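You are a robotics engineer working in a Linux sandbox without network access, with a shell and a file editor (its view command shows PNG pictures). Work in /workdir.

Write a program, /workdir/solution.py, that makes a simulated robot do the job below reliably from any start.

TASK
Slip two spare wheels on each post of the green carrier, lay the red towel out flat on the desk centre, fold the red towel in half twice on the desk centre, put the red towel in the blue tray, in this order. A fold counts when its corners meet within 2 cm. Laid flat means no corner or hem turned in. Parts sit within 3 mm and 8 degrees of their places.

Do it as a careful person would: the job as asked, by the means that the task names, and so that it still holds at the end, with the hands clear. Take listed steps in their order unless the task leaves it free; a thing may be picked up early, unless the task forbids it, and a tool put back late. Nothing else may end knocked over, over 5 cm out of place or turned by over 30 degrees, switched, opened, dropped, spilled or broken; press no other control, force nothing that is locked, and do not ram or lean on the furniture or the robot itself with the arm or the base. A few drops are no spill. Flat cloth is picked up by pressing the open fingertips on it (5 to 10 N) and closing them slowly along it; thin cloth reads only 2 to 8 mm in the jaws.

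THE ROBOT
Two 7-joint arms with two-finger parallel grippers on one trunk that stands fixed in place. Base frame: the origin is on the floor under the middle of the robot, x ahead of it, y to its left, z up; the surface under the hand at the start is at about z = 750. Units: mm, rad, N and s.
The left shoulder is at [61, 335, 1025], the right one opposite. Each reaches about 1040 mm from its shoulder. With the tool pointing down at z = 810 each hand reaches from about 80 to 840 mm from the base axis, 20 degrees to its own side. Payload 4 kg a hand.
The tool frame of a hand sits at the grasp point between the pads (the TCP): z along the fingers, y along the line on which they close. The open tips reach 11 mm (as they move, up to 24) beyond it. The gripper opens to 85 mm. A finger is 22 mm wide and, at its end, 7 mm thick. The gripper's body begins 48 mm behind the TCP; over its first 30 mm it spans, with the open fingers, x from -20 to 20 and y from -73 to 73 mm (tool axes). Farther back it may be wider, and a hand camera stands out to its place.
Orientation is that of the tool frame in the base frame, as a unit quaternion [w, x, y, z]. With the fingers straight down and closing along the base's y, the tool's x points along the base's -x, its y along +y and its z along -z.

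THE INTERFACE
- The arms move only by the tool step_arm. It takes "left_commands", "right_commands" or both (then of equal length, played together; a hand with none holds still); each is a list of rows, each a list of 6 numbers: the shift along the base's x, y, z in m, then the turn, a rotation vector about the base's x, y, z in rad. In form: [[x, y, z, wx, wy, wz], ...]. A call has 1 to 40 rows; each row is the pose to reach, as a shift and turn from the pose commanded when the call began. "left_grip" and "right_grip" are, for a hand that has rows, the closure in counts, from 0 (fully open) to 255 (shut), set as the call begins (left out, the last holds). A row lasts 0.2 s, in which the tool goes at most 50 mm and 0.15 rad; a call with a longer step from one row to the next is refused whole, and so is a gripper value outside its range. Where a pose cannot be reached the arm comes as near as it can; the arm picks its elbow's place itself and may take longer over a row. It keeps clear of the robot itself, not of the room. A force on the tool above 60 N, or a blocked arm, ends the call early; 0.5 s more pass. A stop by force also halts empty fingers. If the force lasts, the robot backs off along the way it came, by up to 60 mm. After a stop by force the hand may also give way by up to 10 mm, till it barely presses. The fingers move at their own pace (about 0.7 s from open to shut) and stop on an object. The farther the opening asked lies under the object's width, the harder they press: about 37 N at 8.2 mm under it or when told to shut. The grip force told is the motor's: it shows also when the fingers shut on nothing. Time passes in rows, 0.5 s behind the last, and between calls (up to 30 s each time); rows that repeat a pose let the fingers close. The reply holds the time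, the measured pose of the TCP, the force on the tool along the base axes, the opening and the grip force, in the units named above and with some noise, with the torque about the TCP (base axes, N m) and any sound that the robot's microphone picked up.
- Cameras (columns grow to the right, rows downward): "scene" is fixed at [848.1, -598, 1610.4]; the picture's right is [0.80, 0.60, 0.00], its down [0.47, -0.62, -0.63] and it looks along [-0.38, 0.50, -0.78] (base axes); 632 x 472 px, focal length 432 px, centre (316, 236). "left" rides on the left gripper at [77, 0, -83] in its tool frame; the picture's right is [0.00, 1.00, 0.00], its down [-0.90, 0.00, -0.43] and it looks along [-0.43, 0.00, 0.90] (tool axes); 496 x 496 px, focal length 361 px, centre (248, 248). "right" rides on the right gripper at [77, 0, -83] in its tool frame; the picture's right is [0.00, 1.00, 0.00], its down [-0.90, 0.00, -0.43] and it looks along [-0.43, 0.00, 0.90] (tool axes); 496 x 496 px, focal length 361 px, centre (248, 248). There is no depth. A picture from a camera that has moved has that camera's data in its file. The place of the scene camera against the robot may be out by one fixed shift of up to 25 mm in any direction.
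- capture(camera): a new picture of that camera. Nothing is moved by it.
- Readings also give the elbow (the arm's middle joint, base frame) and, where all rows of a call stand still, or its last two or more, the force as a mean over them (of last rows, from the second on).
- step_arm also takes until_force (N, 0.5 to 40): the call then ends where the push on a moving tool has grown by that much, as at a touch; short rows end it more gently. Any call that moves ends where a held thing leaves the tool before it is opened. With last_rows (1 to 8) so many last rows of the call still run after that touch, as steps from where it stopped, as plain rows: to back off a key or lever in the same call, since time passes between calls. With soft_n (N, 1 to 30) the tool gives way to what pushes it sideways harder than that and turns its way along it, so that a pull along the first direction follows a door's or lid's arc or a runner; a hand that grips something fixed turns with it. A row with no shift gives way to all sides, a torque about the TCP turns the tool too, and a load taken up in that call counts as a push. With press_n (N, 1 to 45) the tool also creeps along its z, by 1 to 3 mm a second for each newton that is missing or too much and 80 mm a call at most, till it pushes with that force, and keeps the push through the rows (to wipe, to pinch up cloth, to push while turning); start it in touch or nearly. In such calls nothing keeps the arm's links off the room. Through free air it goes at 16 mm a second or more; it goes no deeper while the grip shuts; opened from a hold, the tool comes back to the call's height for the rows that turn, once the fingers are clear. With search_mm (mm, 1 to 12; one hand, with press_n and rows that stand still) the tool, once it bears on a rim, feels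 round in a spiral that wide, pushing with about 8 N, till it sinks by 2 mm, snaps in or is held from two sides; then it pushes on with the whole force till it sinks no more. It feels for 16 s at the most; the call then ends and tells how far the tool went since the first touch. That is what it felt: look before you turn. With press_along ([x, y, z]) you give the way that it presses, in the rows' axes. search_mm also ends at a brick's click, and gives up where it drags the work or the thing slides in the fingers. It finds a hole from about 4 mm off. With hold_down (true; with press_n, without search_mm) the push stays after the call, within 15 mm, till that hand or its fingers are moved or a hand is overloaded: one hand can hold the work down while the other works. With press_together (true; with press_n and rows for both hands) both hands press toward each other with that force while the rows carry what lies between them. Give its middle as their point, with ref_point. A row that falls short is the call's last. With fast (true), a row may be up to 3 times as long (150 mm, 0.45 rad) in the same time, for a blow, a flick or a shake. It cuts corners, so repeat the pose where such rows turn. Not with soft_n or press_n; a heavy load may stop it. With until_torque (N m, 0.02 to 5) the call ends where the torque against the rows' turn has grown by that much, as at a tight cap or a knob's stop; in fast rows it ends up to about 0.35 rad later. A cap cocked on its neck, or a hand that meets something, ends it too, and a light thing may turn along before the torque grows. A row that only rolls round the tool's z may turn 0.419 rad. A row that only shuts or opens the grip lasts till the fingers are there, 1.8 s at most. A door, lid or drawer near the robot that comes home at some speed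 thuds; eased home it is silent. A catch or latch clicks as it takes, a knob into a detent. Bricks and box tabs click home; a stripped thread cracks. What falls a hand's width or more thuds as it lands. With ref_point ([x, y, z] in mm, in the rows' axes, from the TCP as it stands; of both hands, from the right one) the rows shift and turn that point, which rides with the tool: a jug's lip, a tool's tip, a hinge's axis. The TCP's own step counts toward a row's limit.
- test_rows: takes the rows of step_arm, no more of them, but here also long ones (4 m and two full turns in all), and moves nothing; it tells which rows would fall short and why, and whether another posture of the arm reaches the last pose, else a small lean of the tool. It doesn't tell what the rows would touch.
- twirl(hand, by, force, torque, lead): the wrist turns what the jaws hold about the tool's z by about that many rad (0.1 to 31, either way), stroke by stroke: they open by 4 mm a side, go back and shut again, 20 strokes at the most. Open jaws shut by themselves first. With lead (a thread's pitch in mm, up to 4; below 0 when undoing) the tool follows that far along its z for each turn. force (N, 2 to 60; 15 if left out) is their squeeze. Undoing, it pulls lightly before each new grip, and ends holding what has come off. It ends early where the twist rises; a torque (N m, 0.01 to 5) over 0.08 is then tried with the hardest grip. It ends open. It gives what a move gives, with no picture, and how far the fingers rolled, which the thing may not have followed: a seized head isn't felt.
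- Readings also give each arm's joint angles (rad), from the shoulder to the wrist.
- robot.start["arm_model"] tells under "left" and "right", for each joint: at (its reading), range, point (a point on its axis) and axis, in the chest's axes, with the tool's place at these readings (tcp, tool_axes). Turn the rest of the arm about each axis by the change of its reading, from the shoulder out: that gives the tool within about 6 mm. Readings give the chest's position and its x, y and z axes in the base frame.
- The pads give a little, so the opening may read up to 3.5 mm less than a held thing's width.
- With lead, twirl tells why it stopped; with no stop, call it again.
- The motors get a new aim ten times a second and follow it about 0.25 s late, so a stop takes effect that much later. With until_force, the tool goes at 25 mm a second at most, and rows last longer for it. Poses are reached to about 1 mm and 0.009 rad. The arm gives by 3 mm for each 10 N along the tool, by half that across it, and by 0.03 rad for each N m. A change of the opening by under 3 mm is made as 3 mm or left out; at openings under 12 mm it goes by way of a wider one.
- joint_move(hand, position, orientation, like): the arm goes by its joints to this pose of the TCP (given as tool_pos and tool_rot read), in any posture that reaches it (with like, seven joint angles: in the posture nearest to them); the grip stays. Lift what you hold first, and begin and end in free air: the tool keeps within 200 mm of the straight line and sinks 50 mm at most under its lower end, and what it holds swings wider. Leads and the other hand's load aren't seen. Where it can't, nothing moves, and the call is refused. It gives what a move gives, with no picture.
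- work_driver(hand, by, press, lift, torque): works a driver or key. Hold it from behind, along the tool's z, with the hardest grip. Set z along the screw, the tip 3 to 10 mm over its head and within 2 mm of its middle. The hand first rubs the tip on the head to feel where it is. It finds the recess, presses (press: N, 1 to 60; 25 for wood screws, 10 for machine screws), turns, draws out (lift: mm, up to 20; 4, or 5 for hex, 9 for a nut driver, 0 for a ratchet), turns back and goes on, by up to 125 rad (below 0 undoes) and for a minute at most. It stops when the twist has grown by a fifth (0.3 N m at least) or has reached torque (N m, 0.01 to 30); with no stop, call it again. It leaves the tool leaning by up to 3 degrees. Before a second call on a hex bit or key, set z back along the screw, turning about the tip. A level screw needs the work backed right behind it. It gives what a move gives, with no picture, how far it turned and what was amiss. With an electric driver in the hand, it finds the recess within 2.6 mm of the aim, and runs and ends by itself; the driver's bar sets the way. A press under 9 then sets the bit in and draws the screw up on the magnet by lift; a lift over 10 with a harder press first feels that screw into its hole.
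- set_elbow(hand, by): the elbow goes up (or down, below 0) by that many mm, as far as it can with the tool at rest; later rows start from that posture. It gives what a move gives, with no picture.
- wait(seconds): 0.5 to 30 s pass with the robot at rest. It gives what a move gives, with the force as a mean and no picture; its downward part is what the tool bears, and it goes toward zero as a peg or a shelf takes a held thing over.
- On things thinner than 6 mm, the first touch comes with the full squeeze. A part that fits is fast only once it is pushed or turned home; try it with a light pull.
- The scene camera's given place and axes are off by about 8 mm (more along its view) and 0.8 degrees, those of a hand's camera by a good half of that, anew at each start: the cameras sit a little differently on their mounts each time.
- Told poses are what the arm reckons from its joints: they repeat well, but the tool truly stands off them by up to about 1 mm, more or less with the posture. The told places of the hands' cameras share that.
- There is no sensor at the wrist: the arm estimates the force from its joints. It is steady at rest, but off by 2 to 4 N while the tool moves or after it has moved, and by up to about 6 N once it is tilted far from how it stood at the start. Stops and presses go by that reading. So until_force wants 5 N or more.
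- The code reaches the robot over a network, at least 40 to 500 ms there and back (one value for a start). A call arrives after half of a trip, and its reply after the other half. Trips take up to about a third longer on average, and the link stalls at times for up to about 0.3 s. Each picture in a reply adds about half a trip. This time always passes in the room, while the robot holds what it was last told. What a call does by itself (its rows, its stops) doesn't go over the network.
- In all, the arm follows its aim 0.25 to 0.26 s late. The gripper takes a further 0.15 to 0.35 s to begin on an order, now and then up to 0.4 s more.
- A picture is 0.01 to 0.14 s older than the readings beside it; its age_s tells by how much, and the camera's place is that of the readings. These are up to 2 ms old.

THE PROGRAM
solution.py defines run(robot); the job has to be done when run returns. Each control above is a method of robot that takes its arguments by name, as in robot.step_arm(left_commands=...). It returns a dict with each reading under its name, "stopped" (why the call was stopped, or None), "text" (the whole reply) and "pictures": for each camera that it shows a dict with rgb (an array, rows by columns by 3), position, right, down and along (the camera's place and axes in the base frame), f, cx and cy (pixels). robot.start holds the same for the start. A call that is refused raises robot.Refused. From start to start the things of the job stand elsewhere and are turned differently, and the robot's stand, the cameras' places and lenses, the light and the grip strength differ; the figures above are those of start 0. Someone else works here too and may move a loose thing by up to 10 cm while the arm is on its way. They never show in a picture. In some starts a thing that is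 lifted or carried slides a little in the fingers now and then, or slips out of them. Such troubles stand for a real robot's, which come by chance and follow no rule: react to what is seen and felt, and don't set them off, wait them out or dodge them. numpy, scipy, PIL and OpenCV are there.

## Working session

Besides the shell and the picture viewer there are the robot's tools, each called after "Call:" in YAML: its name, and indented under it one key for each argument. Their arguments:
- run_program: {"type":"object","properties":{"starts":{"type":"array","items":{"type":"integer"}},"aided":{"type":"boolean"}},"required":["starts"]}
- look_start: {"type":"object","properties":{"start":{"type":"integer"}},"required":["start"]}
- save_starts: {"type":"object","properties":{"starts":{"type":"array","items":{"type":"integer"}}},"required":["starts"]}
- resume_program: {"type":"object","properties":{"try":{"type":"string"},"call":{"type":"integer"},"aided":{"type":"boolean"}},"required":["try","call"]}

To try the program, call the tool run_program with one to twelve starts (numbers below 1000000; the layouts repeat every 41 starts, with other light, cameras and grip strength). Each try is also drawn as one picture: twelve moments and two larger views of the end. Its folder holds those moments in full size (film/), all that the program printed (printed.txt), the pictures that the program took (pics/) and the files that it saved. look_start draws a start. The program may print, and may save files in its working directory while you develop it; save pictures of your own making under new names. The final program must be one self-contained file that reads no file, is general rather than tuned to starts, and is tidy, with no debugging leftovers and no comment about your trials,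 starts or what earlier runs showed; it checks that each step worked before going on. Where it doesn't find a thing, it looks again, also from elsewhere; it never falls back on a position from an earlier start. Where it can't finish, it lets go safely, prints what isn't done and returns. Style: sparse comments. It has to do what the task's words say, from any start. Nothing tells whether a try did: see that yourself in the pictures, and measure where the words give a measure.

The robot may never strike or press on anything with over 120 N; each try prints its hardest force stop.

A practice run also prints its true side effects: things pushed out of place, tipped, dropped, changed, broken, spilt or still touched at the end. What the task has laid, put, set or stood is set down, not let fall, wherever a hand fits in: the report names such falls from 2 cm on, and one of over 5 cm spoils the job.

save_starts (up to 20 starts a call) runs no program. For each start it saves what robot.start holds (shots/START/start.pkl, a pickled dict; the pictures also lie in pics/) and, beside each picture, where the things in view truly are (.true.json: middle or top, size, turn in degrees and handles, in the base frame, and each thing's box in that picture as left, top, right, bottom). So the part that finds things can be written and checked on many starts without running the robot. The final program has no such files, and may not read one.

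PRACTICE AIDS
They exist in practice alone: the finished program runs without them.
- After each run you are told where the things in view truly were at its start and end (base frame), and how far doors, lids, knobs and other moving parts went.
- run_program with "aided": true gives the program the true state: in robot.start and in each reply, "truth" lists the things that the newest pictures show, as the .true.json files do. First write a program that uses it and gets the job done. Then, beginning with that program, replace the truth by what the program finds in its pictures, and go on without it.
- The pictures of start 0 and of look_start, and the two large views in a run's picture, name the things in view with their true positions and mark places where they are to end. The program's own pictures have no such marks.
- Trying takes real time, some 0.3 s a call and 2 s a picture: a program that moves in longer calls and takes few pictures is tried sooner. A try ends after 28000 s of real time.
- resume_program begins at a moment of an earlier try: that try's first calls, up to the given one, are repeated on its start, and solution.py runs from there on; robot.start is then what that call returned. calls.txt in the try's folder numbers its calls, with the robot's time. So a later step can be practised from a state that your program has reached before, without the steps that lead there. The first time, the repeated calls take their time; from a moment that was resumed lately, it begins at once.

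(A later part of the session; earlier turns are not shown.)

```bash
cd /workdir; mkdir -p dev v; cat > dev/sheet.py <<'E'
import pickle,sys,numpy as np,cv2
def load(s): return pickle.load(open(f'/workdir/shots/{s}/start.pkl','rb'))
if __name__=='__main__':
    cam=sys.argv[1]; ss=list(map(int,sys.argv[3:]))
    ims=[]
    for s in ss:
        im=load(s)['pictures'][cam]['rgb'][:,:,::-1].copy()
        cv2.putText(im,str(s),(5,25),0,0.8,(0,255,255),2); ims.append(im)
    while len(ims)%3: ims.append(ims[0]*0)
    cv2.imwrite(sys.argv[2],np.vstack([np.hstack(ims[i:i+3]) for i in range(0,len(ims),3)]))
E
python3 dev/sheet.py scene v/a.png 0 2 3 4 5 6 7 8 9; python3 dev/sheet.py scene v/b.png 10 11 12 13 14 15 16 17 18
python3 - <<'E'
import json,pickle,numpy as np
for s in range(20):
    T=json.load(open(f'shots/{s}/pics/000_scene.true.json'))['things']
    d=pickle.load(open(f'shots/{s}/start.pkl','rb'))
    print(s,'cam',d['pictures']['scene']['position'],d['pictures']['scene']['f'],d['pictures']['left']['f'],'L',d['left_tool_pos'],'R',d['right_tool_pos'])
    for t in T:
        if t['name'] in('green wheel carrier','white-rimmed spare wheel','desk centre','pit tray','blue tray','small plywood board'):
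            print('   ',t['name'][:14],t.get('centre',t.get('top')),t['size'],t['yaw'],t.get('tilt'),t.get('foot_top_z'))
        if t['name']=='red towel': print('   towel',t['centre'],t['own_corners'],t['top_z'],t['lies_open'])
E
python3 -c "import mujoco; print(mujoco.__version__)"
```

```text
0 cam [ 848.1 -598.  1610.4] 431.6 360.6 L [537.5, 77.0, 1027.8] R [488.7, -436.1, 1032.8]
    green wheel ca [576.0, -447.0, 787.0] [144.0, 60.0, 66.0] -88.0 3 [750.0, 824.0]
    white-rimmed s [487.0, -320.0, 768.0] [50.0, 50.0, 24.0] 13.0 0 [756.0, 780.0]
    white-rimmed s [413.0, -393.0, 768.0] [50.0, 50.0, 24.0] -94.0 0 [756.0, 780.0]
    white-rimmed s [582.0, -302.0, 768.0] [50.0, 50.0, 24.0] 36.0 0 [756.0, 780.0]
    white-rimmed s [408.0, -278.0, 767.0] [50.0, 50.0, 24.0] -23.0 13 [748.0, 785.0]
   towel [536.0, -26.0, 774.0] [[529.0, 13.0, 753.0], [453.0, -100.0, 753.0], [625.0, -52.0, 755.0], [516.0, 122.0, 770.0]] 836.0 0.23
    desk centre [565.0, -40.0, 750.0] [470.0, 390.0] -90.0 None None
    pit tray [493.0, 338.0, 754.0] [194.0, 254.0] -92.0 None None
    small plywood  [506.0, -365.0, 753.0] [160.0, 220.0, 6.0] -90.0 0 [750.0, 756.0]
1 cam [ 838.7  679.9 1561.1] 545.0 360.6 L [431.4, 158.6, 1075.9] R [502.9, -206.3, 1053.9]
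    green wheel ca [729.0, -234.0, 787.0] [144.0, 60.0, 66.0] -57.0 4 [749.0, 824.0]
    white-rimmed s [540.0, -177.0, 767.0] [50.0, 50.0, 24.0] 138.0 13 [747.0, 786.0]
    white-rimmed s [537.0, -307.0, 768.0] [50.0, 50.0, 24.0] -90.0 0 [756.0, 780.0]
    white-rimmed s [618.0, -205.0, 768.0] [50.0, 50.0, 24.0] 104.0 0 [756.0, 780.0]
    white-rimmed s [615.0, -307.0, 768.0] [50.0, 50.0, 24.0] -90.0 0 [756.0, 780.0]
   towel [711.0, 15.0, 768.0] [[705.0, 59.0, 753.0], [593.0, 3.0, 758.0], [792.0, -105.0, 753.0], [761.0, 152.0, 753.0]] 818.0 0.33
    desk centre [665.0, 60.0, 750.0] [470.0, 390.0] -90.0 None None
    pit tray [604.0, 414.0, 754.0] [194.0, 254.0] -87.0 None None
    small plywood  [615.0, -265.0, 753.0] [160.0, 220.0, 6.0] -90.0 0 [750.0, 756.0]
    blue tray [604.0, 414.0, 765.0] [200.0, 260.0, 30.0] -87.0 0 [750.0, 780.0]
2 cam [ 708.2  664.5 1518.5] 472.1 360.6 L [375.3, 30.5, 1046.6] R [425.9, -338.4, 1083.3]
    green wheel ca [679.0, -324.0, 789.0] [144.0, 60.0, 66.0] -80.0 0 [756.0, 822.0]
    white-rimmed s [535.0, -349.0, 768.0] [50.0, 50.0, 24.0] 3.0 0 [756.0, 780.0]
    white-rimmed s [528.0, -427.0, 768.0] [50.0, 50.0, 24.0] 77.0 0 [756.0, 780.0]
    white-rimmed s [598.0, -295.0, 768.0] [50.0, 50.0, 24.0] -80.0 0 [756.0, 780.0]
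    white-rimmed s [612.0, -378.0, 768.0] [50.0, 50.0, 24.0] -80.0 0 [756.0, 780.0]
   towel [638.0, 28.0, 769.0] [[626.0, 72.0, 753.0], [529.0, -14.0, 759.0], [742.0, -64.0, 753.0], [630.0, 166.0, 753.0]] 829.0 0.29
    desk centre [665.0, -40.0, 750.0] [470.0, 390.0] -90.0 None None
    pit tray [595.0, 316.0, 754.0] [194.0, 254.0] -91.0 None None
    small plywood  [605.0, -337.0, 753.0] [160.0, 220.0, 6.0] -80.0 0 [750.0, 756.0]
3 cam [ 771.8 -828.5 1388.2] 492.6 360.6 L [543.6, -22.1, 1060.7] R [435.2, -417.4, 1099.8]
    green wheel ca [633.0, -436.0, 789.0] [144.0, 60.0, 66.0] -86.0 0 [756.0, 822.0]
    white-rimmed s [459.0, -388.0, 768.0] [50.0, 50.0, 24.0] -167.0 0 [756.0, 780.0]
    white-rimmed s [483.0, -488.0, 768.0] [50.0, 50.0, 24.0] -86.0 0 [756.0, 780.0]
    white-rimmed s [555.0, -399.0, 768.0] [50.0, 50.0, 24.0] -86.0 0 [756.0, 780.0]
    white-rimmed s [561.0, -483.0, 768.0] [50.0, 50.0, 24.0] -86.0 0 [756.0, 780.0]
   towel [568.0, -65.0, 768.0] [[556.0, -33.0, 753.0], [453.0, -97.0, 756.0], [670.0, -159.0, 753.0], [598.0, 80.0, 753.0]] 818.0 0.32
    desk centre [615.0, -90.0, 750.0] [470.0, 390.0] -90.0 None None
    pit tray [550.0, 272.0, 754.0] [194.0, 254.0] -88.0 None None
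    small plywood  [558.0, -441.0, 753.0] [160.0, 220.0, 6.0] -86.0 0 [750.0, 756.0]
    blue tray [550.0, 272.0, 765.0] [200.0, 260.0, 30.0] -88.0 0 [750.0, 780.0]
4 cam [ 794.1  732.8 1406.8] 573.3 360.6 L [542.0, 30.2, 1099.2] R [430.6, -332.1, 1070.4]
    green wheel ca [635.0, -366.0, 789.0] [144.0, 60.0, 66.0] -89.0 0 [756.0, 822.0]
    white-rimmed s [487.0, -287.0, 768.0] [50.0, 50.0, 24.0] 3.0 16 [749.0, 786.0]
    white-rimmed s [460.0, -378.0, 768.0] [50.0, 50.0, 24.0] -7.0 0 [756.0, 780.0]
    white-rimmed s [559.0, -326.0, 768.0] [50.0, 50.0, 24.0] -89.0 0 [756.0, 780.0]
    white-rimmed s [561.0, -410.0, 768.0] [50.0, 50.0, 24.0] -89.0 0 [756.0, 780.0]
   towel [592.0, 6.0, 769.0] [[580.0, 37.0, 753.0], [491.0, -46.0, 756.0], [702.0, -68.0, 753.0], [602.0, 149.0, 753.0]] 824.0 0.29
    desk centre [615.0, -40.0, 750.0] [470.0, 390.0] -90.0 None None
    pit tray [547.0, 344.0, 754.0] [194.0, 254.0] -90.0 None None
    small plywood  [560.0, -368.0, 753.0] [160.0, 220.0, 6.0] -89.0 0 [750.0, 756.0]
5 cam [ 552.5 -936.1 1638.4] 461.6 360.6 L [375.3, -21.4, 1028.6] R [171.1, -662.3, 1090.5]
    green wheel ca [301.0, -746.0, 789.0] [144.0, 60.0, 66.0] -135.0 0 [756.0, 822.0]
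    white-rimmed s [182.0, -586.0, 766.0] [50.0, 50.0, 24.0] -162.0 11 [748.0, 784.0]
    white-rimmed s [163.0, -668.0, 768.0] [50.0, 50.0, 24.0] -135.0 0 [756.0, 780.0]
    white-rimmed s [305.0, -629.0, 767.0] [50.0, 50.0, 24.0] 136.0 14 [749.0, 785.0]
    white-rimmed s [218.0, -723.0, 768.0] [50.0, 50.0, 24.0] -135.0 0 [756.0, 780.0]
   towel [459.0, -464.0, 769.0] [[468.0, -439.0, 753.0], [350.0, -452.0, 753.0], [481.0, -593.0, 753.0], [544.0, -352.0, 753.0]] 820.0 0.29
    desk centre [513.0, -499.0, 750.0] [470.0, 390.0] -135.0 None None
    pit tray [708.0, -215.0, 754.0] [194.0, 254.0] -135.0 None None
    small plywood  [247.0, -693.0, 753.0] [160.0, 220.0, 6.0] -135.0 0 [750.0, 756.0]
6 cam [ 794.1  662.1 1520.2] 597.8 360.6 L [502.7, 204.2, 1053.6] R [477.0, -260.8, 1033.4]
    green wheel ca [607.0, -226.0, 789.0] [144.0, 60.0, 66.0] -83.0 0 [756.0, 822.0]
    white-rimmed s [418.0, -258.0, 767.0] [50.0, 50.0, 24.0] 167.0 13 [748.0, 786.0]
    white-rimmed s [467.0, -331.0, 766.0] [50.0, 50.0, 24.0] 17.0 12 [749.0, 784.0]
    white-rimmed s [527.0, -193.0, 768.0] [50.0, 50.0, 24.0] -83.0 0 [756.0, 780.0]
    white-rimmed s [537.0, -276.0, 768.0] [50.0, 50.0, 24.0] -83.0 0 [756.0, 780.0]
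   towel [537.0, 72.0, 768.0] [[514.0, 100.0, 753.0], [448.0, -7.0, 757.0], [673.0, 18.0, 754.0], [510.0, 223.0, 753.0]] 822.0 0.33
    desk centre [565.0, 60.0, 750.0] [470.0, 390.0] -90.0 None None
    pit tray [506.0, 391.0, 754.0] [194.0, 254.0] -91.0 None None
    small plywood  [532.0, -235.0, 753.0] [160.0, 220.0, 6.0] -83.0 0 [750.0, 756.0]
    blue tray [506.0, 391.0, 765.0] [200.0, 260.0, 30.0] -91.0 0 [750.0, 780.0]
7 cam [1077.   212.5 1644.9] 562.4 360.6 L [439.4, 135.9, 1082.9] R [477.7, -260.0, 1063.3]
    green wheel ca [690.0, -315.0, 789.0] [144.0, 60.0, 66.0] -90.0 0 [756.0, 822.0]
    white-rimmed s [513.0, -225.0, 766.0] [50.0, 50.0, 24.0] -133.0 11 [747.0, 785.0]
    white-rimmed s [537.0, -357.0, 768.0] [50.0, 50.0, 24.0] -90.0 0 [756.0, 780.0]
    white-rimmed s [615.0, -273.0, 768.0] [50.0, 50.0, 24.0] -90.0 0 [756.0, 780.0]
    white-rimmed s [615.0, -357.0, 768.0] [50.0, 50.0, 24.0] -90.0 0 [756.0, 780.0]
   towel [629.0, -11.0, 768.0] [[595.0, 52.0, 754.0], [535.0, -76.0, 753.0], [728.0, -97.0, 753.0], [627.0, 136.0, 753.0]] 826.0 0.31
    desk centre [665.0, 10.0, 750.0] [470.0, 390.0] -90.0 None None
    pit tray [602.0, 343.0, 754.0] [194.0, 254.0] -92.0 None None
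    small plywood  [615.0, -315.0, 753.0] [160.0, 220.0, 6.0] -90.0 0 [750.0, 756.0]
    blue tray [602.0, 343.0, 765.0] [200.0, 260.0, 30.0] -92.0 0 [750.0, 780.0]
8 cam [1058.8 -165.5 1648.9] 558.8 360.6 L [540.4, 52.7, 1084.2] R [448.1, -307.9, 1106.0]
    green wheel ca [640.0, -365.0, 789.0] [144.0, 60.0, 66.0] -90.0 0 [756.0, 822.0]
    white-rimmed s [497.0, -289.0, 768.0] [50.0, 50.0, 24.0] 81.0 0 [756.0, 780.0]
    white-rimmed s [447.0, -412.0, 767.0] [50.0, 50.0, 24.0] 133.0 13 [747.0, 786.0]
    white-rimmed s [565.0, -323.0, 768.0] [50.0, 50.0, 24.0] -90.0 0 [756.0, 780.0]
    white-rimmed s [560.0, -453.0, 767.0] [50.0, 50.0, 24.0] -40.0 13 [747.0, 786.0]
   towel [606.0, 32.0, 770.0] [[586.0, 59.0, 753.0], [513.0, -36.0, 757.0], [727.0, -29.0, 753.0], [572.0, 160.0, 790.0]] 830.0 0.29
    desk centre [615.0, -40.0, 750.0] [470.0, 390.0] -90.0 None None
    pit tray [543.0, 249.0, 754.0] [194.0, 254.0] -89.0 None None
    small plywood  [565.0, -365.0, 753.0] [160.0, 220.0, 6.0] -90.0 0 [750.0, 756.0]
    blue tray [543.0, 249.0, 765.0] [200.0, 260.0, 30.0] -89.0 0 [750.0, 780.0]
9 cam [ 850.9  531.5 1550.3] 589.4 360.6 L [375.2, 24.1, 1045.5] R [516.4, -419.3, 1035.3]
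    green wheel ca [640.0, -365.0, 789.0] [144.0, 60.0, 66.0] -90.0 0 [756.0, 822.0]
    white-rimmed s [461.0, -278.0, 767.0] [50.0, 50.0, 24.0] -160.0 13 [748.0, 785.0]
    white-rimmed s [476.0, -356.0, 768.0] [50.0, 50.0, 24.0] -104.0 0 [756.0, 780.0]
    white-rimmed s [560.0, -296.0, 768.0] [50.0, 50.0, 24.0] 11.0 0 [756.0, 780.0]
    white-rimmed s [568.0, -422.0, 768.0] [50.0, 50.0, 24.0] 83.0 0 [756.0, 780.0]
   towel [616.0, 38.0, 770.0] [[614.0, 59.0, 753.0], [543.0, -52.0, 760.0], [749.0, 36.0, 753.0], [520.0, 137.0, 762.0]] 809.0 0.28
    desk centre [615.0, -40.0, 750.0] [470.0, 390.0] -90.0 None None
    pit tray [551.0, 281.0, 754.0] [194.0, 254.0] -95.0 None None
    small plywood  [565.0, -365.0, 753.0] [160.0, 220.0, 6.0] -90.0 0 [750.0, 756.0]
10 cam [ 884.4 -680.3 1913.6] 581.1 360.6 L [449.0, 98.8, 1091.3] R [458.6, -291.2, 1062.7]
    green wheel ca [730.0, -283.0, 789.0] [144.0, 60.0, 66.0] -98.0 0 [756.0, 822.0]
    white-rimmed s [578.0, -213.0, 768.0] [50.0, 50.0, 24.0] 69.0 0 [756.0, 780.0]
    white-rimmed s [572.0, -332.0, 768.0] [50.0, 50.0, 24.0] 162.0 0 [756.0, 780.0]
    white-rimmed s [652.0, -217.0, 768.0] [50.0, 50.0, 24.0] 81.0 0 [756.0, 780.0]
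    white-rimmed s [650.0, -315.0, 768.0] [50.0, 50.0, 24.0] -98.0 0 [756.0, 780.0]
   towel [718.0, 65.0, 773.0] [[699.0, 120.0, 753.0], [621.0, 9.0, 755.0], [796.0, 54.0, 753.0], [655.0, 170.0, 753.0]] 839.0 0.24
    desk centre [715.0, 60.0, 750.0] [470.0, 390.0] -90.0 None None
    pit tray [642.0, 421.0, 754.0] [194.0, 254.0] -89.0 None None
    small plywood  [656.0, -273.0, 753.0] [160.0, 220.0, 6.0] -98.0 0 [750.0, 756.0]
11 cam [1068.1  452.6 1615.8] 550.9 360.6 L [423.4, 178.4, 1107.0] R [480.0, -253.4, 1061.8]
    green wheel ca [769.0, -214.0, 788.0] [144.0, 60.0, 66.0] 79.0 1 [753.0, 822.0]
    white-rimmed s [561.0, -197.0, 768.0] [50.0, 50.0, 24.0] -163.0 0 [756.0, 780.0]
    white-rimmed s [622.0, -340.0, 768.0] [50.0, 50.0, 24.0] 87.0 0 [756.0, 780.0]
    white-rimmed s [545.0, -314.0, 766.0] [50.0, 50.0, 24.0] -134.0 12 [747.0, 785.0]
    white-rimmed s [710.0, -351.0, 767.0] [50.0, 50.0, 24.0] -69.0 14 [748.0, 786.0]
   towel [713.0, 117.0, 769.0] [[699.0, 169.0, 753.0], [611.0, 73.0, 757.0], [826.0, 41.0, 753.0], [675.0, 247.0, 773.0]] 828.0 0.27
    desk centre [715.0, 60.0, 750.0] [470.0, 390.0] -90.0 None None
    pit tray [650.0, 399.0, 754.0] [194.0, 254.0] -87.0 None None
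    small plywood  [665.0, -265.0, 753.0] [160.0, 220.0, 6.0] -90.0 0 [750.0, 756.0]
12 cam [ 981.2  800.7 1864.4] 648.4 360.6 L [430.8, 161.7, 1094.8] R [424.2, -176.3, 1104.9]
    green wheel ca [663.0, -210.0, 788.0] [144.0, 60.0, 66.0] -113.0 2 [753.0, 822.0]
    white-rimmed s [449.0, -178.0, 766.0] [50.0, 50.0, 24.0] 155.0 12 [748.0, 785.0]
    white-rimmed s [462.0, -277.0, 768.0] [50.0, 50.0, 24.0] 83.0 0 [756.0, 780.0]
    white-rimmed s [563.0, -189.0, 768.0] [50.0, 50.0, 24.0] 41.0 0 [756.0, 780.0]
    white-rimmed s [555.0, -304.0, 768.0] [50.0, 50.0, 24.0] -96.0 0 [756.0, 780.0]
   towel [605.0, 78.0, 769.0] [[599.0, 122.0, 753.0], [493.0, 63.0, 760.0], [683.0, -40.0, 753.0], [662.0, 216.0, 753.0]] 826.0 0.32
    desk centre [615.0, 60.0, 750.0] [470.0, 390.0] -90.0 None None
    pit tray [554.0, 423.0, 754.0] [194.0, 254.0] -86.0 None None
    small plywood  [559.0, -262.0, 753.0] [160.0, 220.0, 6.0] -96.0 0 [750.0, 756.0]
    blue tray [554.0, 423.0, 765.0] [200.0, 260.0, 30.0] -86.0 0 [750.0, 780.0]
13 cam [1098.8 -575.7 1475.4] 494.3 360.6 L [447.6, 106.4, 1089.1] R [460.2, -288.4, 1079.9]
    green wheel ca [769.0, -297.0, 788.0] [144.0, 60.0, 66.0] 112.0 2 [754.0, 823.0]
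    white-rimmed s [567.0, -321.0, 767.0] [50.0, 50.0, 24.0] -154.0 14 [748.0, 787.0]
    white-rimmed s [611.0, -387.0, 768.0] [50.0, 50.0, 24.0] -84.0 0 [756.0, 780.0]
    white-rimmed s [680.0, -295.0, 768.0] [50.0, 50.0, 24.0] -84.0 0 [756.0, 780.0]
    white-rimmed s [700.0, -425.0, 766.0] [50.0, 50.0, 24.0] 30.0 12 [748.0, 785.0]
   towel [754.0, -16.0, 768.0] [[733.0, 6.0, 753.0], [670.0, -90.0, 756.0], [893.0, -48.0, 753.0], [710.0, 134.0, 753.0]] 820.0 0.34
    desk centre [715.0, -40.0, 750.0] [470.0, 390.0] -90.0 None None
    pit tray [647.0, 303.0, 754.0] [194.0, 254.0] -89.0 None None
    small plywood  [684.0, -337.0, 753.0] [160.0, 220.0, 6.0] -84.0 0 [750.0, 756.0]
    blue tray [647.0, 303.0, 765.0] [200.0, 260.0, 30.0] -89.0 0 [750.0, 780.0]
14 cam [ 993.2  318.1 1599.1] 548.5 360.6 L [541.3, 48.8, 1061.2] R [483.9, -398.5, 1053.9]
    green wheel ca [609.0, -335.0, 789.0] [144.0, 60.0, 66.0] -88.0 0 [756.0, 822.0]
    white-rimmed s [419.0, -287.0, 767.0] [50.0, 50.0, 24.0] 102.0 15 [748.0, 786.0]
    white-rimmed s [465.0, -424.0, 767.0] [50.0, 50.0, 24.0] -58.0 14 [747.0, 787.0]
    white-rimmed s [533.0, -295.0, 768.0] [50.0, 50.0, 24.0] -88.0 0 [756.0, 780.0]
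    white-rimmed s [536.0, -379.0, 768.0] [50.0, 50.0, 24.0] -88.0 0 [756.0, 780.0]
   towel [526.0, -107.0, 774.0] [[524.0, -92.0, 753.0], [466.0, -201.0, 759.0], [598.0, -111.0, 781.0], [421.0, 4.0, 753.0]] 827.0 0.27
    desk centre [565.0, -40.0, 750.0] [470.0, 390.0] -90.0 None None
    pit tray [495.0, 305.0, 754.0] [194.0, 254.0] -93.0 None None
    small plywood  [534.0, -337.0, 753.0] [160.0, 220.0, 6.0] -88.0 0 [750.0, 756.0]
15 cam [ 732.1  671.3 1612.9] 540.1 360.6 L [430.3, 161.4, 1054.7] R [494.7, -222.8, 1057.6]
    green wheel ca [675.0, -245.0, 787.0] [144.0, 60.0, 66.0] -176.0 2 [751.0, 823.0]
    white-rimmed s [493.0, -205.0, 768.0] [50.0, 50.0, 24.0] 81.0 0 [756.0, 780.0]
    white-rimmed s [466.0, -285.0, 768.0] [50.0, 50.0, 24.0] -139.0 0 [756.0, 780.0]
    white-rimmed s [565.0, -173.0, 768.0] [50.0, 50.0, 24.0] -90.0 0 [756.0, 780.0]
    white-rimmed s [550.0, -301.0, 767.0] [50.0, 50.0, 24.0] 27.0 14 [747.0, 786.0]
   towel [662.0, 90.0, 769.0] [[650.0, 129.0, 753.0], [571.0, 28.0, 753.0], [760.0, 6.0, 753.0], [652.0, 234.0, 753.0]] 825.0 0.3
    desk centre [615.0, 110.0, 750.0] [470.0, 390.0] -90.0 None None
    pit tray [546.0, 437.0, 754.0] [194.0, 254.0] -92.0 None None
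    small plywood  [565.0, -215.0, 753.0] [160.0, 220.0, 6.0] -90.0 0 [750.0, 756.0]
    blue tray [546.0, 437.0, 765.0] [200.0, 260.0, 30.0] -92.0 0 [750.0, 780.0]
16 cam [1139.6 -431.2 1378. ] 515.4 360.6 L [427.6, 168.7, 1080.3] R [510.1, -187.4, 1042.7]
    green wheel ca [752.0, -170.0, 789.0] [144.0, 60.0, 66.0] -80.0 0 [756.0, 822.0]
    white-rimmed s [594.0, -154.0, 768.0] [50.0, 50.0, 24.0] -80.0 0 [756.0, 780.0]
    white-rimmed s [613.0, -248.0, 768.0] [50.0, 50.0, 24.0] 47.0 0 [756.0, 780.0]
    white-rimmed s [671.0, -141.0, 768.0] [50.0, 50.0, 24.0] -80.0 0 [756.0, 780.0]
    white-rimmed s [685.0, -224.0, 768.0] [50.0, 50.0, 24.0] -80.0 0 [756.0, 780.0]
   towel [703.0, 147.0, 767.0] [[679.0, 179.0, 753.0], [599.0, 86.0, 756.0], [817.0, 55.0, 753.0], [756.0, 318.0, 753.0]] 825.0 0.36
    desk centre [715.0, 110.0, 750.0] [470.0, 390.0] -90.0 None None
    pit tray [650.0, 422.0, 754.0] [194.0, 254.0] -87.0 None None
    small plywood  [678.0, -182.0, 753.0] [160.0, 220.0, 6.0] -80.0 0 [750.0, 756.0]
17 cam [1020.9 -526.9 1484.4] 501.3 360.6 L [438.7, 138.0, 1115.1] R [414.7, -200.0, 1128.4]
    green wheel ca [738.0, -264.0, 789.0] [144.0, 60.0, 66.0] -89.0 0 [756.0, 822.0]
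    white-rimmed s [556.0, -266.0, 768.0] [50.0, 50.0, 24.0] -11.0 0 [756.0, 780.0]
    white-rimmed s [586.0, -349.0, 768.0] [50.0, 50.0, 24.0] 177.0 15 [749.0, 786.0]
    white-rimmed s [670.0, -233.0, 768.0] [50.0, 50.0, 24.0] 4.0 0 [756.0, 780.0]
    white-rimmed s [664.0, -307.0, 768.0] [50.0, 50.0, 24.0] -89.0 0 [756.0, 780.0]
   towel [731.0, 33.0, 769.0] [[712.0, 57.0, 753.0], [637.0, -39.0, 756.0], [836.0, 14.0, 753.0], [696.0, 174.0, 753.0]] 819.0 0.29
    desk centre [715.0, 60.0, 750.0] [470.0, 390.0] -90.0 None None
    pit tray [653.0, 320.0, 754.0] [194.0, 254.0] -91.0 None None
18 cam [ 678.9  625.3 1665.7] 449.5 360.6 L [420.0, 187.4, 1129.7] R [412.0, -206.1, 1083.2]
    green wheel ca [713.0, -185.0, 788.0] [144.0, 60.0, 66.0] -111.0 1 [754.0, 822.0]
    white-rimmed s [507.0, -128.0, 767.0] [50.0, 50.0, 24.0] 71.0 12 [748.0, 785.0]
    white-rimmed s [495.0, -266.0, 766.0] [50.0, 50.0, 24.0] 12.0 11 [749.0, 784.0]
    white-rimmed s [615.0, -173.0, 768.0] [50.0, 50.0, 24.0] -90.0 0 [756.0, 780.0]
    white-rimmed s [615.0, -257.0, 768.0] [50.0, 50.0, 24.0] -90.0 0 [756.0, 780.0]
   towel [725.0, 73.0, 770.0] [[714.0, 119.0, 753.0], [620.0, 29.0, 756.0], [845.0, 0.0, 753.0], [695.0, 206.0, 776.0]] 833.0 0.28
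    desk centre [665.0, 110.0, 750.0] [470.0, 390.0] -90.0 None None
    pit tray [600.0, 435.0, 754.0] [194.0, 254.0] -94.0 None None
    small plywood  [615.0, -215.0, 753.0] [160.0, 220.0, 6.0] -90.0 0 [750.0, 756.0]
19 cam [1105.   248.  1608.7] 562.4 360.6 L [453.0, 77.3, 1111.7] R [442.5, -315.2, 1096.0]
    green wheel ca [724.0, -284.0, 787.0] [144.0, 60.0, 66.0] -63.0 3 [751.0, 823.0]
    white-rimmed s [534.0, -290.0, 768.0] [50.0, 50.0, 24.0] 77.0 0 [756.0, 780.0]
    white-rimmed s [537.0, -357.0, 768.0] [50.0, 50.0, 24.0] -90.0 0 [756.0, 780.0]
    white-rimmed s [615.0, -273.0, 768.0] [50.0, 50.0, 24.0] -90.0 0 [756.0, 780.0]
    white-rimmed s [611.0, -394.0, 768.0] [50.0, 50.0, 24.0] 167.0 0 [756.0, 780.0]
   towel [718.0, -9.0, 769.0] [[714.0, 24.0, 753.0], [604.0, -32.0, 756.0], [787.0, -124.0, 753.0], [735.0, 128.0, 768.0]] 821.0 0.28
    desk centre [665.0, 10.0, 750.0] [470.0, 390.0] -90.0 None None
    pit tray [610.0, 321.0, 754.0] [194.0, 254.0] -91.0 None None
    small plywood  [615.0, -315.0, 753.0] [160.0, 220.0, 6.0] -90.0 0 [750.0, 756.0]
3.10.0
```

View /workdir/v/a.png

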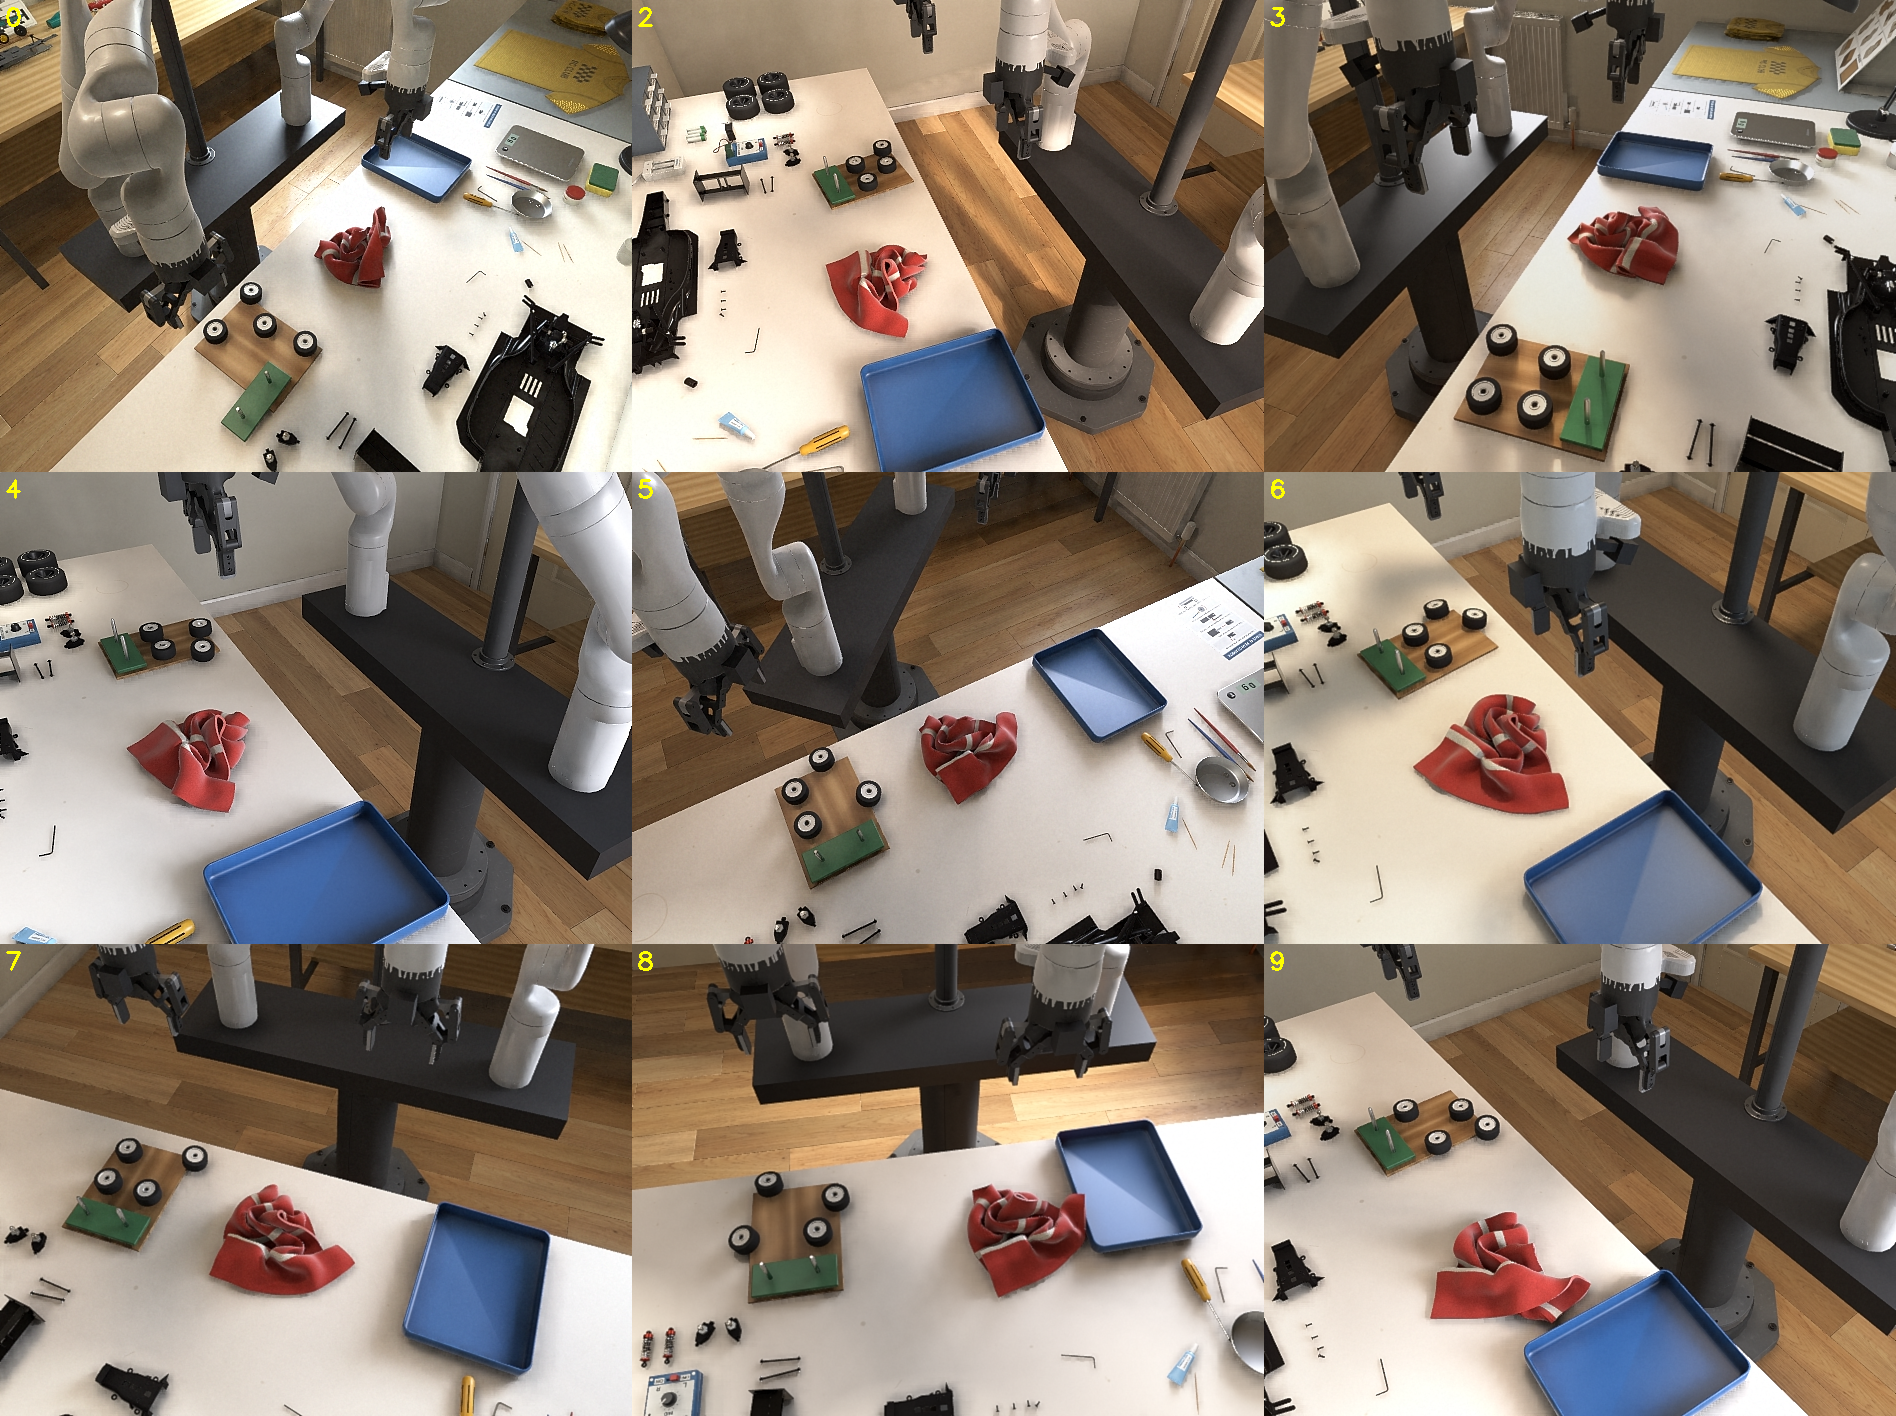

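View /workdir/v/b.png

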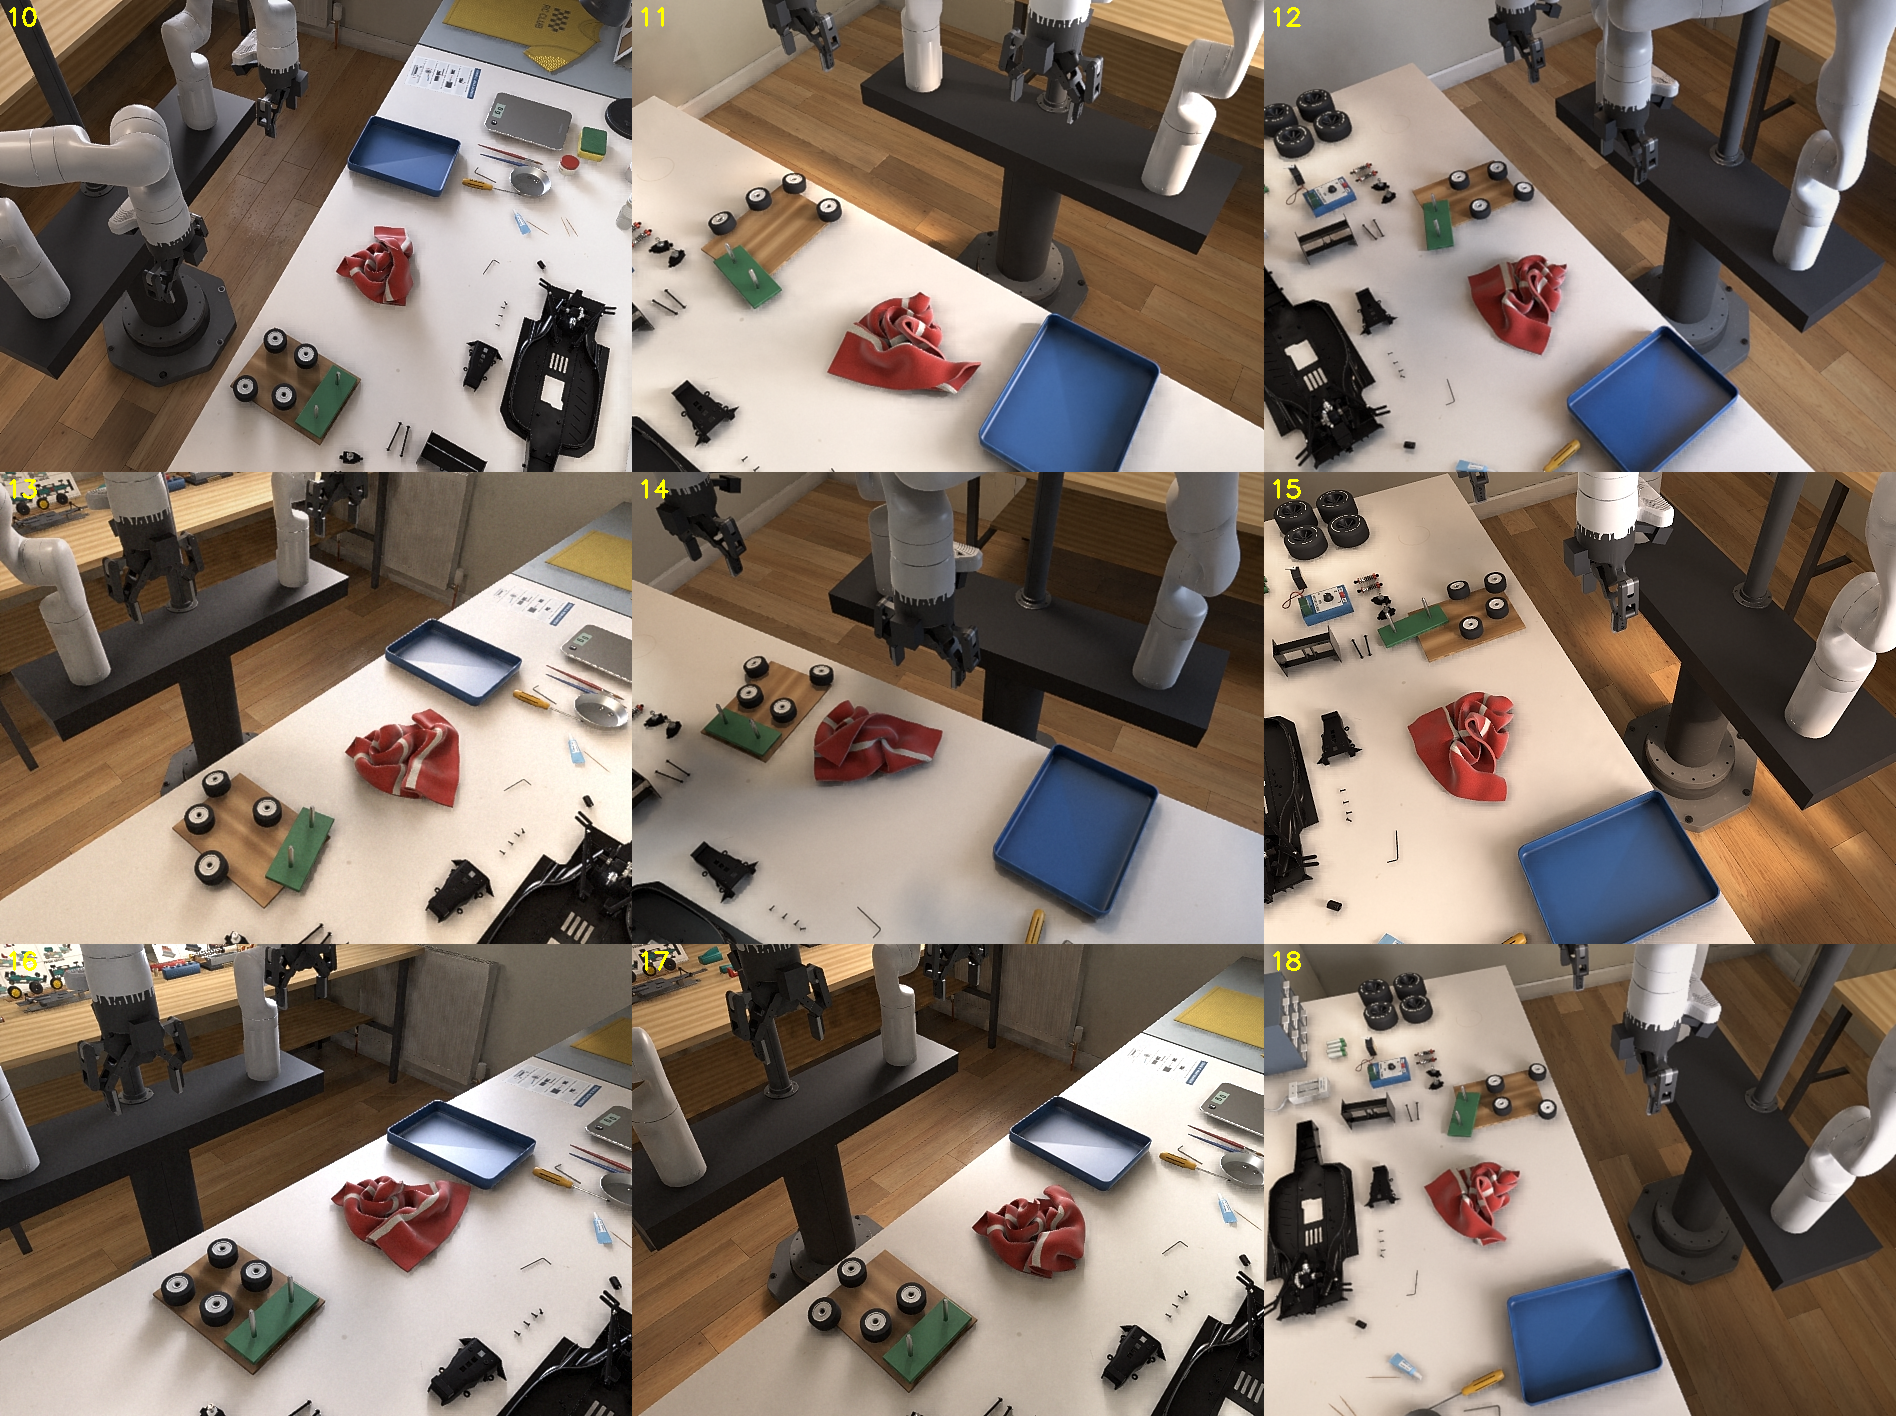

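```bash
cd /workdir; python3 - <<'E'
import json,pickle,numpy as np
for s in range(40):
    T=json.load(open(f'shots/{s}/pics/000_scene.true.json'))['things']
    g={t['name']:t for t in T}
    c=np.array(g['desk centre']['top'][:2]); y=g['desk centre']['yaw']; a=np.radians(y+90)
    R=np.array([[np.cos(a),np.sin(a)],[-np.sin(a),np.cos(a)]])
    rel=lambda p:(R@(np.array(p[:2])-c)).round().astype(int).tolist()
    w=[t for t in T if 'spare wheel' in t['name']]
    print(s,c,y,'tray',rel(g['pit tray']['top']),g['pit tray']['yaw']-y,'car',rel(g['green wheel carrier']['centre']),g['green wheel carrier']['yaw']-y,g['green wheel carrier']['tilt'],'tow',rel(g['red towel']['centre']),'W',[(*rel(t['centre']),t['tilt']) for t in w])
E
```

```text
0 [565. -40.] -90.0 tray [-72, 378] -2.0 car [11, -407] 2.0 3 tow [-29, 14] W [(-78, -280, 0), (-152, -353, 0), (17, -262, 0), (-157, -238, 13)]
1 [665.  60.] -90.0 tray [-61, 354] 3.0 car [64, -294] 33.0 4 tow [46, -45] W [(-125, -237, 13), (-128, -367, 0), (-47, -265, 0), (-50, -367, 0)]
2 [665. -40.] -90.0 tray [-70, 356] -1.0 car [14, -284] 10.0 0 tow [-27, 68] W [(-130, -309, 0), (-137, -387, 0), (-67, -255, 0), (-53, -338, 0)]
3 [615. -90.] -90.0 tray [-65, 362] 2.0 car [18, -346] 4.0 0 tow [-47, 25] W [(-156, -298, 0), (-132, -398, 0), (-60, -309, 0), (-54, -393, 0)]
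4 [615. -40.] -90.0 tray [-68, 384] 0.0 car [20, -326] 1.0 0 tow [-23, 46] W [(-128, -247, 16), (-155, -338, 0), (-56, -286, 0), (-54, -370, 0)]
5 [ 513. -499.] -135.0 tray [-63, 339] 0.0 car [25, -325] 0.0 0 tow [-63, -13] W [(-173, -296, 11), (-128, -367, 0), (-55, -239, 14), (-50, -367, 0)]
6 [565.  60.] -90.0 tray [-59, 331] -1.0 car [42, -286] 7.0 0 tow [-28, 12] W [(-147, -318, 13), (-98, -391, 12), (-38, -253, 0), (-28, -336, 0)]
7 [665.  10.] -90.0 tray [-63, 333] -2.0 car [25, -325] 0.0 0 tow [-36, -21] W [(-152, -235, 11), (-128, -367, 0), (-50, -283, 0), (-50, -367, 0)]
8 [615. -40.] -90.0 tray [-72, 289] 1.0 car [25, -325] 0.0 0 tow [-9, 72] W [(-118, -249, 0), (-168, -372, 13), (-50, -283, 0), (-55, -413, 13)]
9 [615. -40.] -90.0 tray [-64, 321] -5.0 car [25, -325] 0.0 0 tow [1, 78] W [(-154, -238, 13), (-139, -316, 0), (-55, -256, 0), (-47, -382, 0)]
10 [715.  60.] -90.0 tray [-73, 361] 1.0 car [15, -343] -8.0 0 tow [3, 5] W [(-137, -273, 0), (-143, -392, 0), (-63, -277, 0), (-65, -375, 0)]
11 [715.  60.] -90.0 tray [-65, 339] 3.0 car [54, -274] 169.0 1 tow [-2, 57] W [(-154, -257, 0), (-93, -400, 0), (-170, -374, 12), (-5, -411, 14)]
12 [615.  60.] -90.0 tray [-61, 363] 4.0 car [48, -270] -23.0 2 tow [-10, 18] W [(-166, -238, 12), (-153, -337, 0), (-52, -249, 0), (-60, -364, 0)]
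13 [715. -40.] -90.0 tray [-68, 343] 1.0 car [54, -257] 202.0 2 tow [39, 24] W [(-148, -281, 14), (-104, -347, 0), (-35, -255, 0), (-15, -385, 12)]
14 [565. -40.] -90.0 tray [-70, 345] -3.0 car [44, -295] 2.0 0 tow [-39, -67] W [(-146, -247, 15), (-100, -384, 14), (-32, -255, 0), (-29, -339, 0)]
15 [615. 110.] -90.0 tray [-69, 327] -2.0 car [60, -355] -86.0 2 tow [47, -20] W [(-122, -315, 0), (-149, -395, 0), (-50, -283, 0), (-65, -411, 14)]
16 [715. 110.] -90.0 tray [-65, 312] 3.0 car [37, -280] 10.0 0 tow [-12, 37] W [(-121, -264, 0), (-102, -358, 0), (-44, -251, 0), (-30, -334, 0)]
17 [715.  60.] -90.0 tray [-62, 260] -1.0 car [23, -324] 1.0 0 tow [16, -27] W [(-159, -326, 0), (-129, -409, 15), (-45, -293, 0), (-51, -367, 0)]
18 [665. 110.] -90.0 tray [-65, 325] -4.0 car [48, -295] -21.0 1 tow [60, -37] W [(-158, -238, 12), (-170, -376, 11), (-50, -283, 0), (-50, -367, 0)]
19 [665.  10.] -90.0 tray [-55, 311] -1.0 car [59, -294] 27.0 3 tow [53, -19] W [(-131, -300, 0), (-128, -367, 0), (-50, -283, 0), (-54, -404, 0)]
20 [565. -40.] -90.0 tray [-59, 333] 2.0 car [25, -325] 0.0 0 tow [-10, -80] W [(-128, -233, 11), (-130, -321, 0), (-50, -283, 0), (-50, -367, 0)]
21 [615. -40.] -90.0 tray [-60, 318] -6.0 car [39, -257] -12.0 1 tow [60, -2] W [(-133, -251, 0), (-129, -324, 0), (-47, -263, 0), (-52, -334, 0)]
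22 [615.  60.] -90.0 tray [-53, 286] 1.0 car [12, -290] 11.0 0 tow [-42, 14] W [(-146, -277, 0), (-130, -359, 0), (-69, -262, 0), (-53, -345, 0)]
23 [565. -40.] -90.0 tray [-63, 287] 7.0 car [66, -309] 135.0 4 tow [-12, 74] W [(-153, -234, 11), (-131, -311, 0), (-50, -283, 0), (-50, -367, 0)]Traceback (most recent call last):
  File "<stdin>", line 5, in <module>
KeyError: 'desk centre'
```

```bash
cd /workdir; python3 dev/sheet.py scene v/a.png 22 23 24 25 26 27 28 29 30 ; python3 dev/sheet.py scene v/b.png 31 32 33 34 35 36 37 38 39; python3 - <<'E'
import json,pickle,numpy as np
for s in range(24,40):
    T=[]
    for c in ('scene','left','right'):
        T2=json.load(open(f'shots/{s}/pics/000_{c}.true.json'))['things']
        if len(T2)>len(T): T=T2
    g={t['name']:t for t in T}
    if 'desk centre' not in g: print(s,[(t['name'],t.get('centre',t.get('top')),t.get('yaw')) for t in T]); continue
    c=np.array(g['desk centre']['top'][:2]); y=g['desk centre']['yaw']; a=np.radians(y+90)
    R=np.array([[np.cos(a),np.sin(a)],[-np.sin(a),np.cos(a)]])
    rel=lambda p:(R@(np.array(p[:2])-c)).round().astype(int).tolist()
    w=[t for t in T if 'spare wheel' in t['name']]
    try: print(s,c,y,'tray',rel(g['pit tray']['top']),g['pit tray']['yaw']-y,'car',rel(g['green wheel carrier']['centre']),g['green wheel carrier']['yaw']-y,g['green wheel carrier']['tilt'],'tow',rel(g['red towel']['centre']),'W',[(*rel(t['centre']),t['tilt']) for t in w])
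    except KeyError as e: print(s,c,y,e)
E
```

```text
24 [('green wheel carrier', [785.0, -337.0, 787.0], 30.0), ('white-rimmed spare wheel', [587.0, -373.0, 768.0], -90.0), ('white-rimmed spare wheel', [597.0, -468.0, 768.0], 103.0), ('white-rimmed spare wheel', [652.0, -369.0, 768.0], 86.0), ('white-rimmed spare wheel', [665.0, -457.0, 768.0], -90.0), ('red towel', [652.0, -96.0, 770.0], None), ('pit tray', [654.0, 215.0, 754.0], -91.0), ('small plywood board', [665.0, -415.0, 753.0], -90.0), ('wheel nut', [815.0, -515.0, 780.0], -70.0), ('blue tray', [654.0, 215.0, 765.0], -91.0), ('wheel nut', [815.0, -560.0, 780.0], -120.0), ('hub carrier', [818.0, -514.0, 766.0], -70.0), ('hub carrier', [817.0, -562.0, 766.0], -120.0)]
25 [665.  60.] -90.0 tray [-58, 339] -5.0 car [32, -308] -3.0 0 tow [11, 43] W [(-141, -256, 0), (-123, -342, 0), (-41, -262, 0), (-60, -394, 11)]
26 [ 548. -534.] -135.0 tray [-62, 299] -7.0 car [22, -381] 183.0 1 tow [-44, -34] W [(-172, -248, 11), (-153, -371, 0), (-11, -242, 16), (-50, -367, 0)]
27 [715.  60.] -90.0 tray [-69, 321] -2.0 car [21, -332] -2.0 0 tow [-18, 13] W [(-163, -237, 12), (-149, -373, 0), (-53, -250, 0), (-56, -371, 0)]
28 [565. -90.] -90.0 tray [-68, 375] -3.0 car [36, -295] 1.0 0 tow [3, -22] W [(-154, -298, 14), (-140, -387, 12), (-40, -254, 0), (-38, -338, 0)]
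29 [665. -90.] -90.0 tray [-55, 353] 1.0 car [60, -280] -9.0 6 tow [-67, 42] W [(-135, -274, 0), (-165, -394, 15), (-57, -272, 0), (-53, -372, 0)]
30 [615.  10.] -90.0 tray [-67, 271] 5.0 car [25, -325] 0.0 0 tow [-15, -22] W [(-152, -266, 0), (-151, -384, 0), (-50, -283, 0), (-77, -412, 13)]
31 [565. -40.] -90.0 tray [-55, 327] -1.0 car [25, -325] 0.0 0 tow [-39, -12] W [(-128, -283, 0), (-147, -387, 0), (-50, -283, 0), (-50, -367, 0)]
32 [615. -40.] -90.0 tray [-57, 299] 4.0 car [30, -242] 0.0 3 tow [-37, -26] W [(-144, -246, 0), (-121, -401, 0), (-50, -283, 0), (-49, -410, 14)]
33 [665. -40.] -90.0 tray [-57, 358] 1.0 car [66, -314] 162.0 7 tow [-9, -40] W [(-155, -238, 13), (-156, -398, 0), (-59, -253, 0), (-50, -367, 0)]
34 [715. 110.] -90.0 tray [-62, 369] -6.0 car [32, -294] 3.0 0 tow [4, -61] W [(-122, -259, 0), (-108, -390, 12), (-44, -256, 0), (-41, -339, 0)]
35 [615.  60.] -90.0 tray [-56, 358] 0.0 car [72, -335] 77.0 3 tow [31, -29] W [(-96, -256, 0), (-154, -416, 11), (-12, -236, 12), (-50, -367, 0)]
36 [615. 110.] -90.0 tray [-67, 289] 3.0 car [72, -255] 257.0 3 tow [-21, 1] W [(-128, -283, 0), (-154, -382, 0), (-50, -283, 0), (10, -412, 13)]
37 [665.  10.] -90.0 tray [-66, 344] -2.0 car [71, -326] 111.0 3 tow [-55, -5] W [(-134, -254, 0), (-147, -357, 0), (-50, -283, 0), (-58, -399, 0)]
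38 [715.  10.] -90.0 tray [-66, 364] 0.0 car [1, -335] -4.0 0 tow [46, -17] W [(-149, -283, 0), (-154, -367, 0), (-71, -288, 0), (-78, -396, 0)]
39 [665. 110.] -90.0 tray [-62, 367] 5.0 car [11, -310] -5.0 0 tow [-52, 37] W [(-138, -256, 0), (-145, -339, 0), (-61, -262, 0), (-72, -335, 0)]
```

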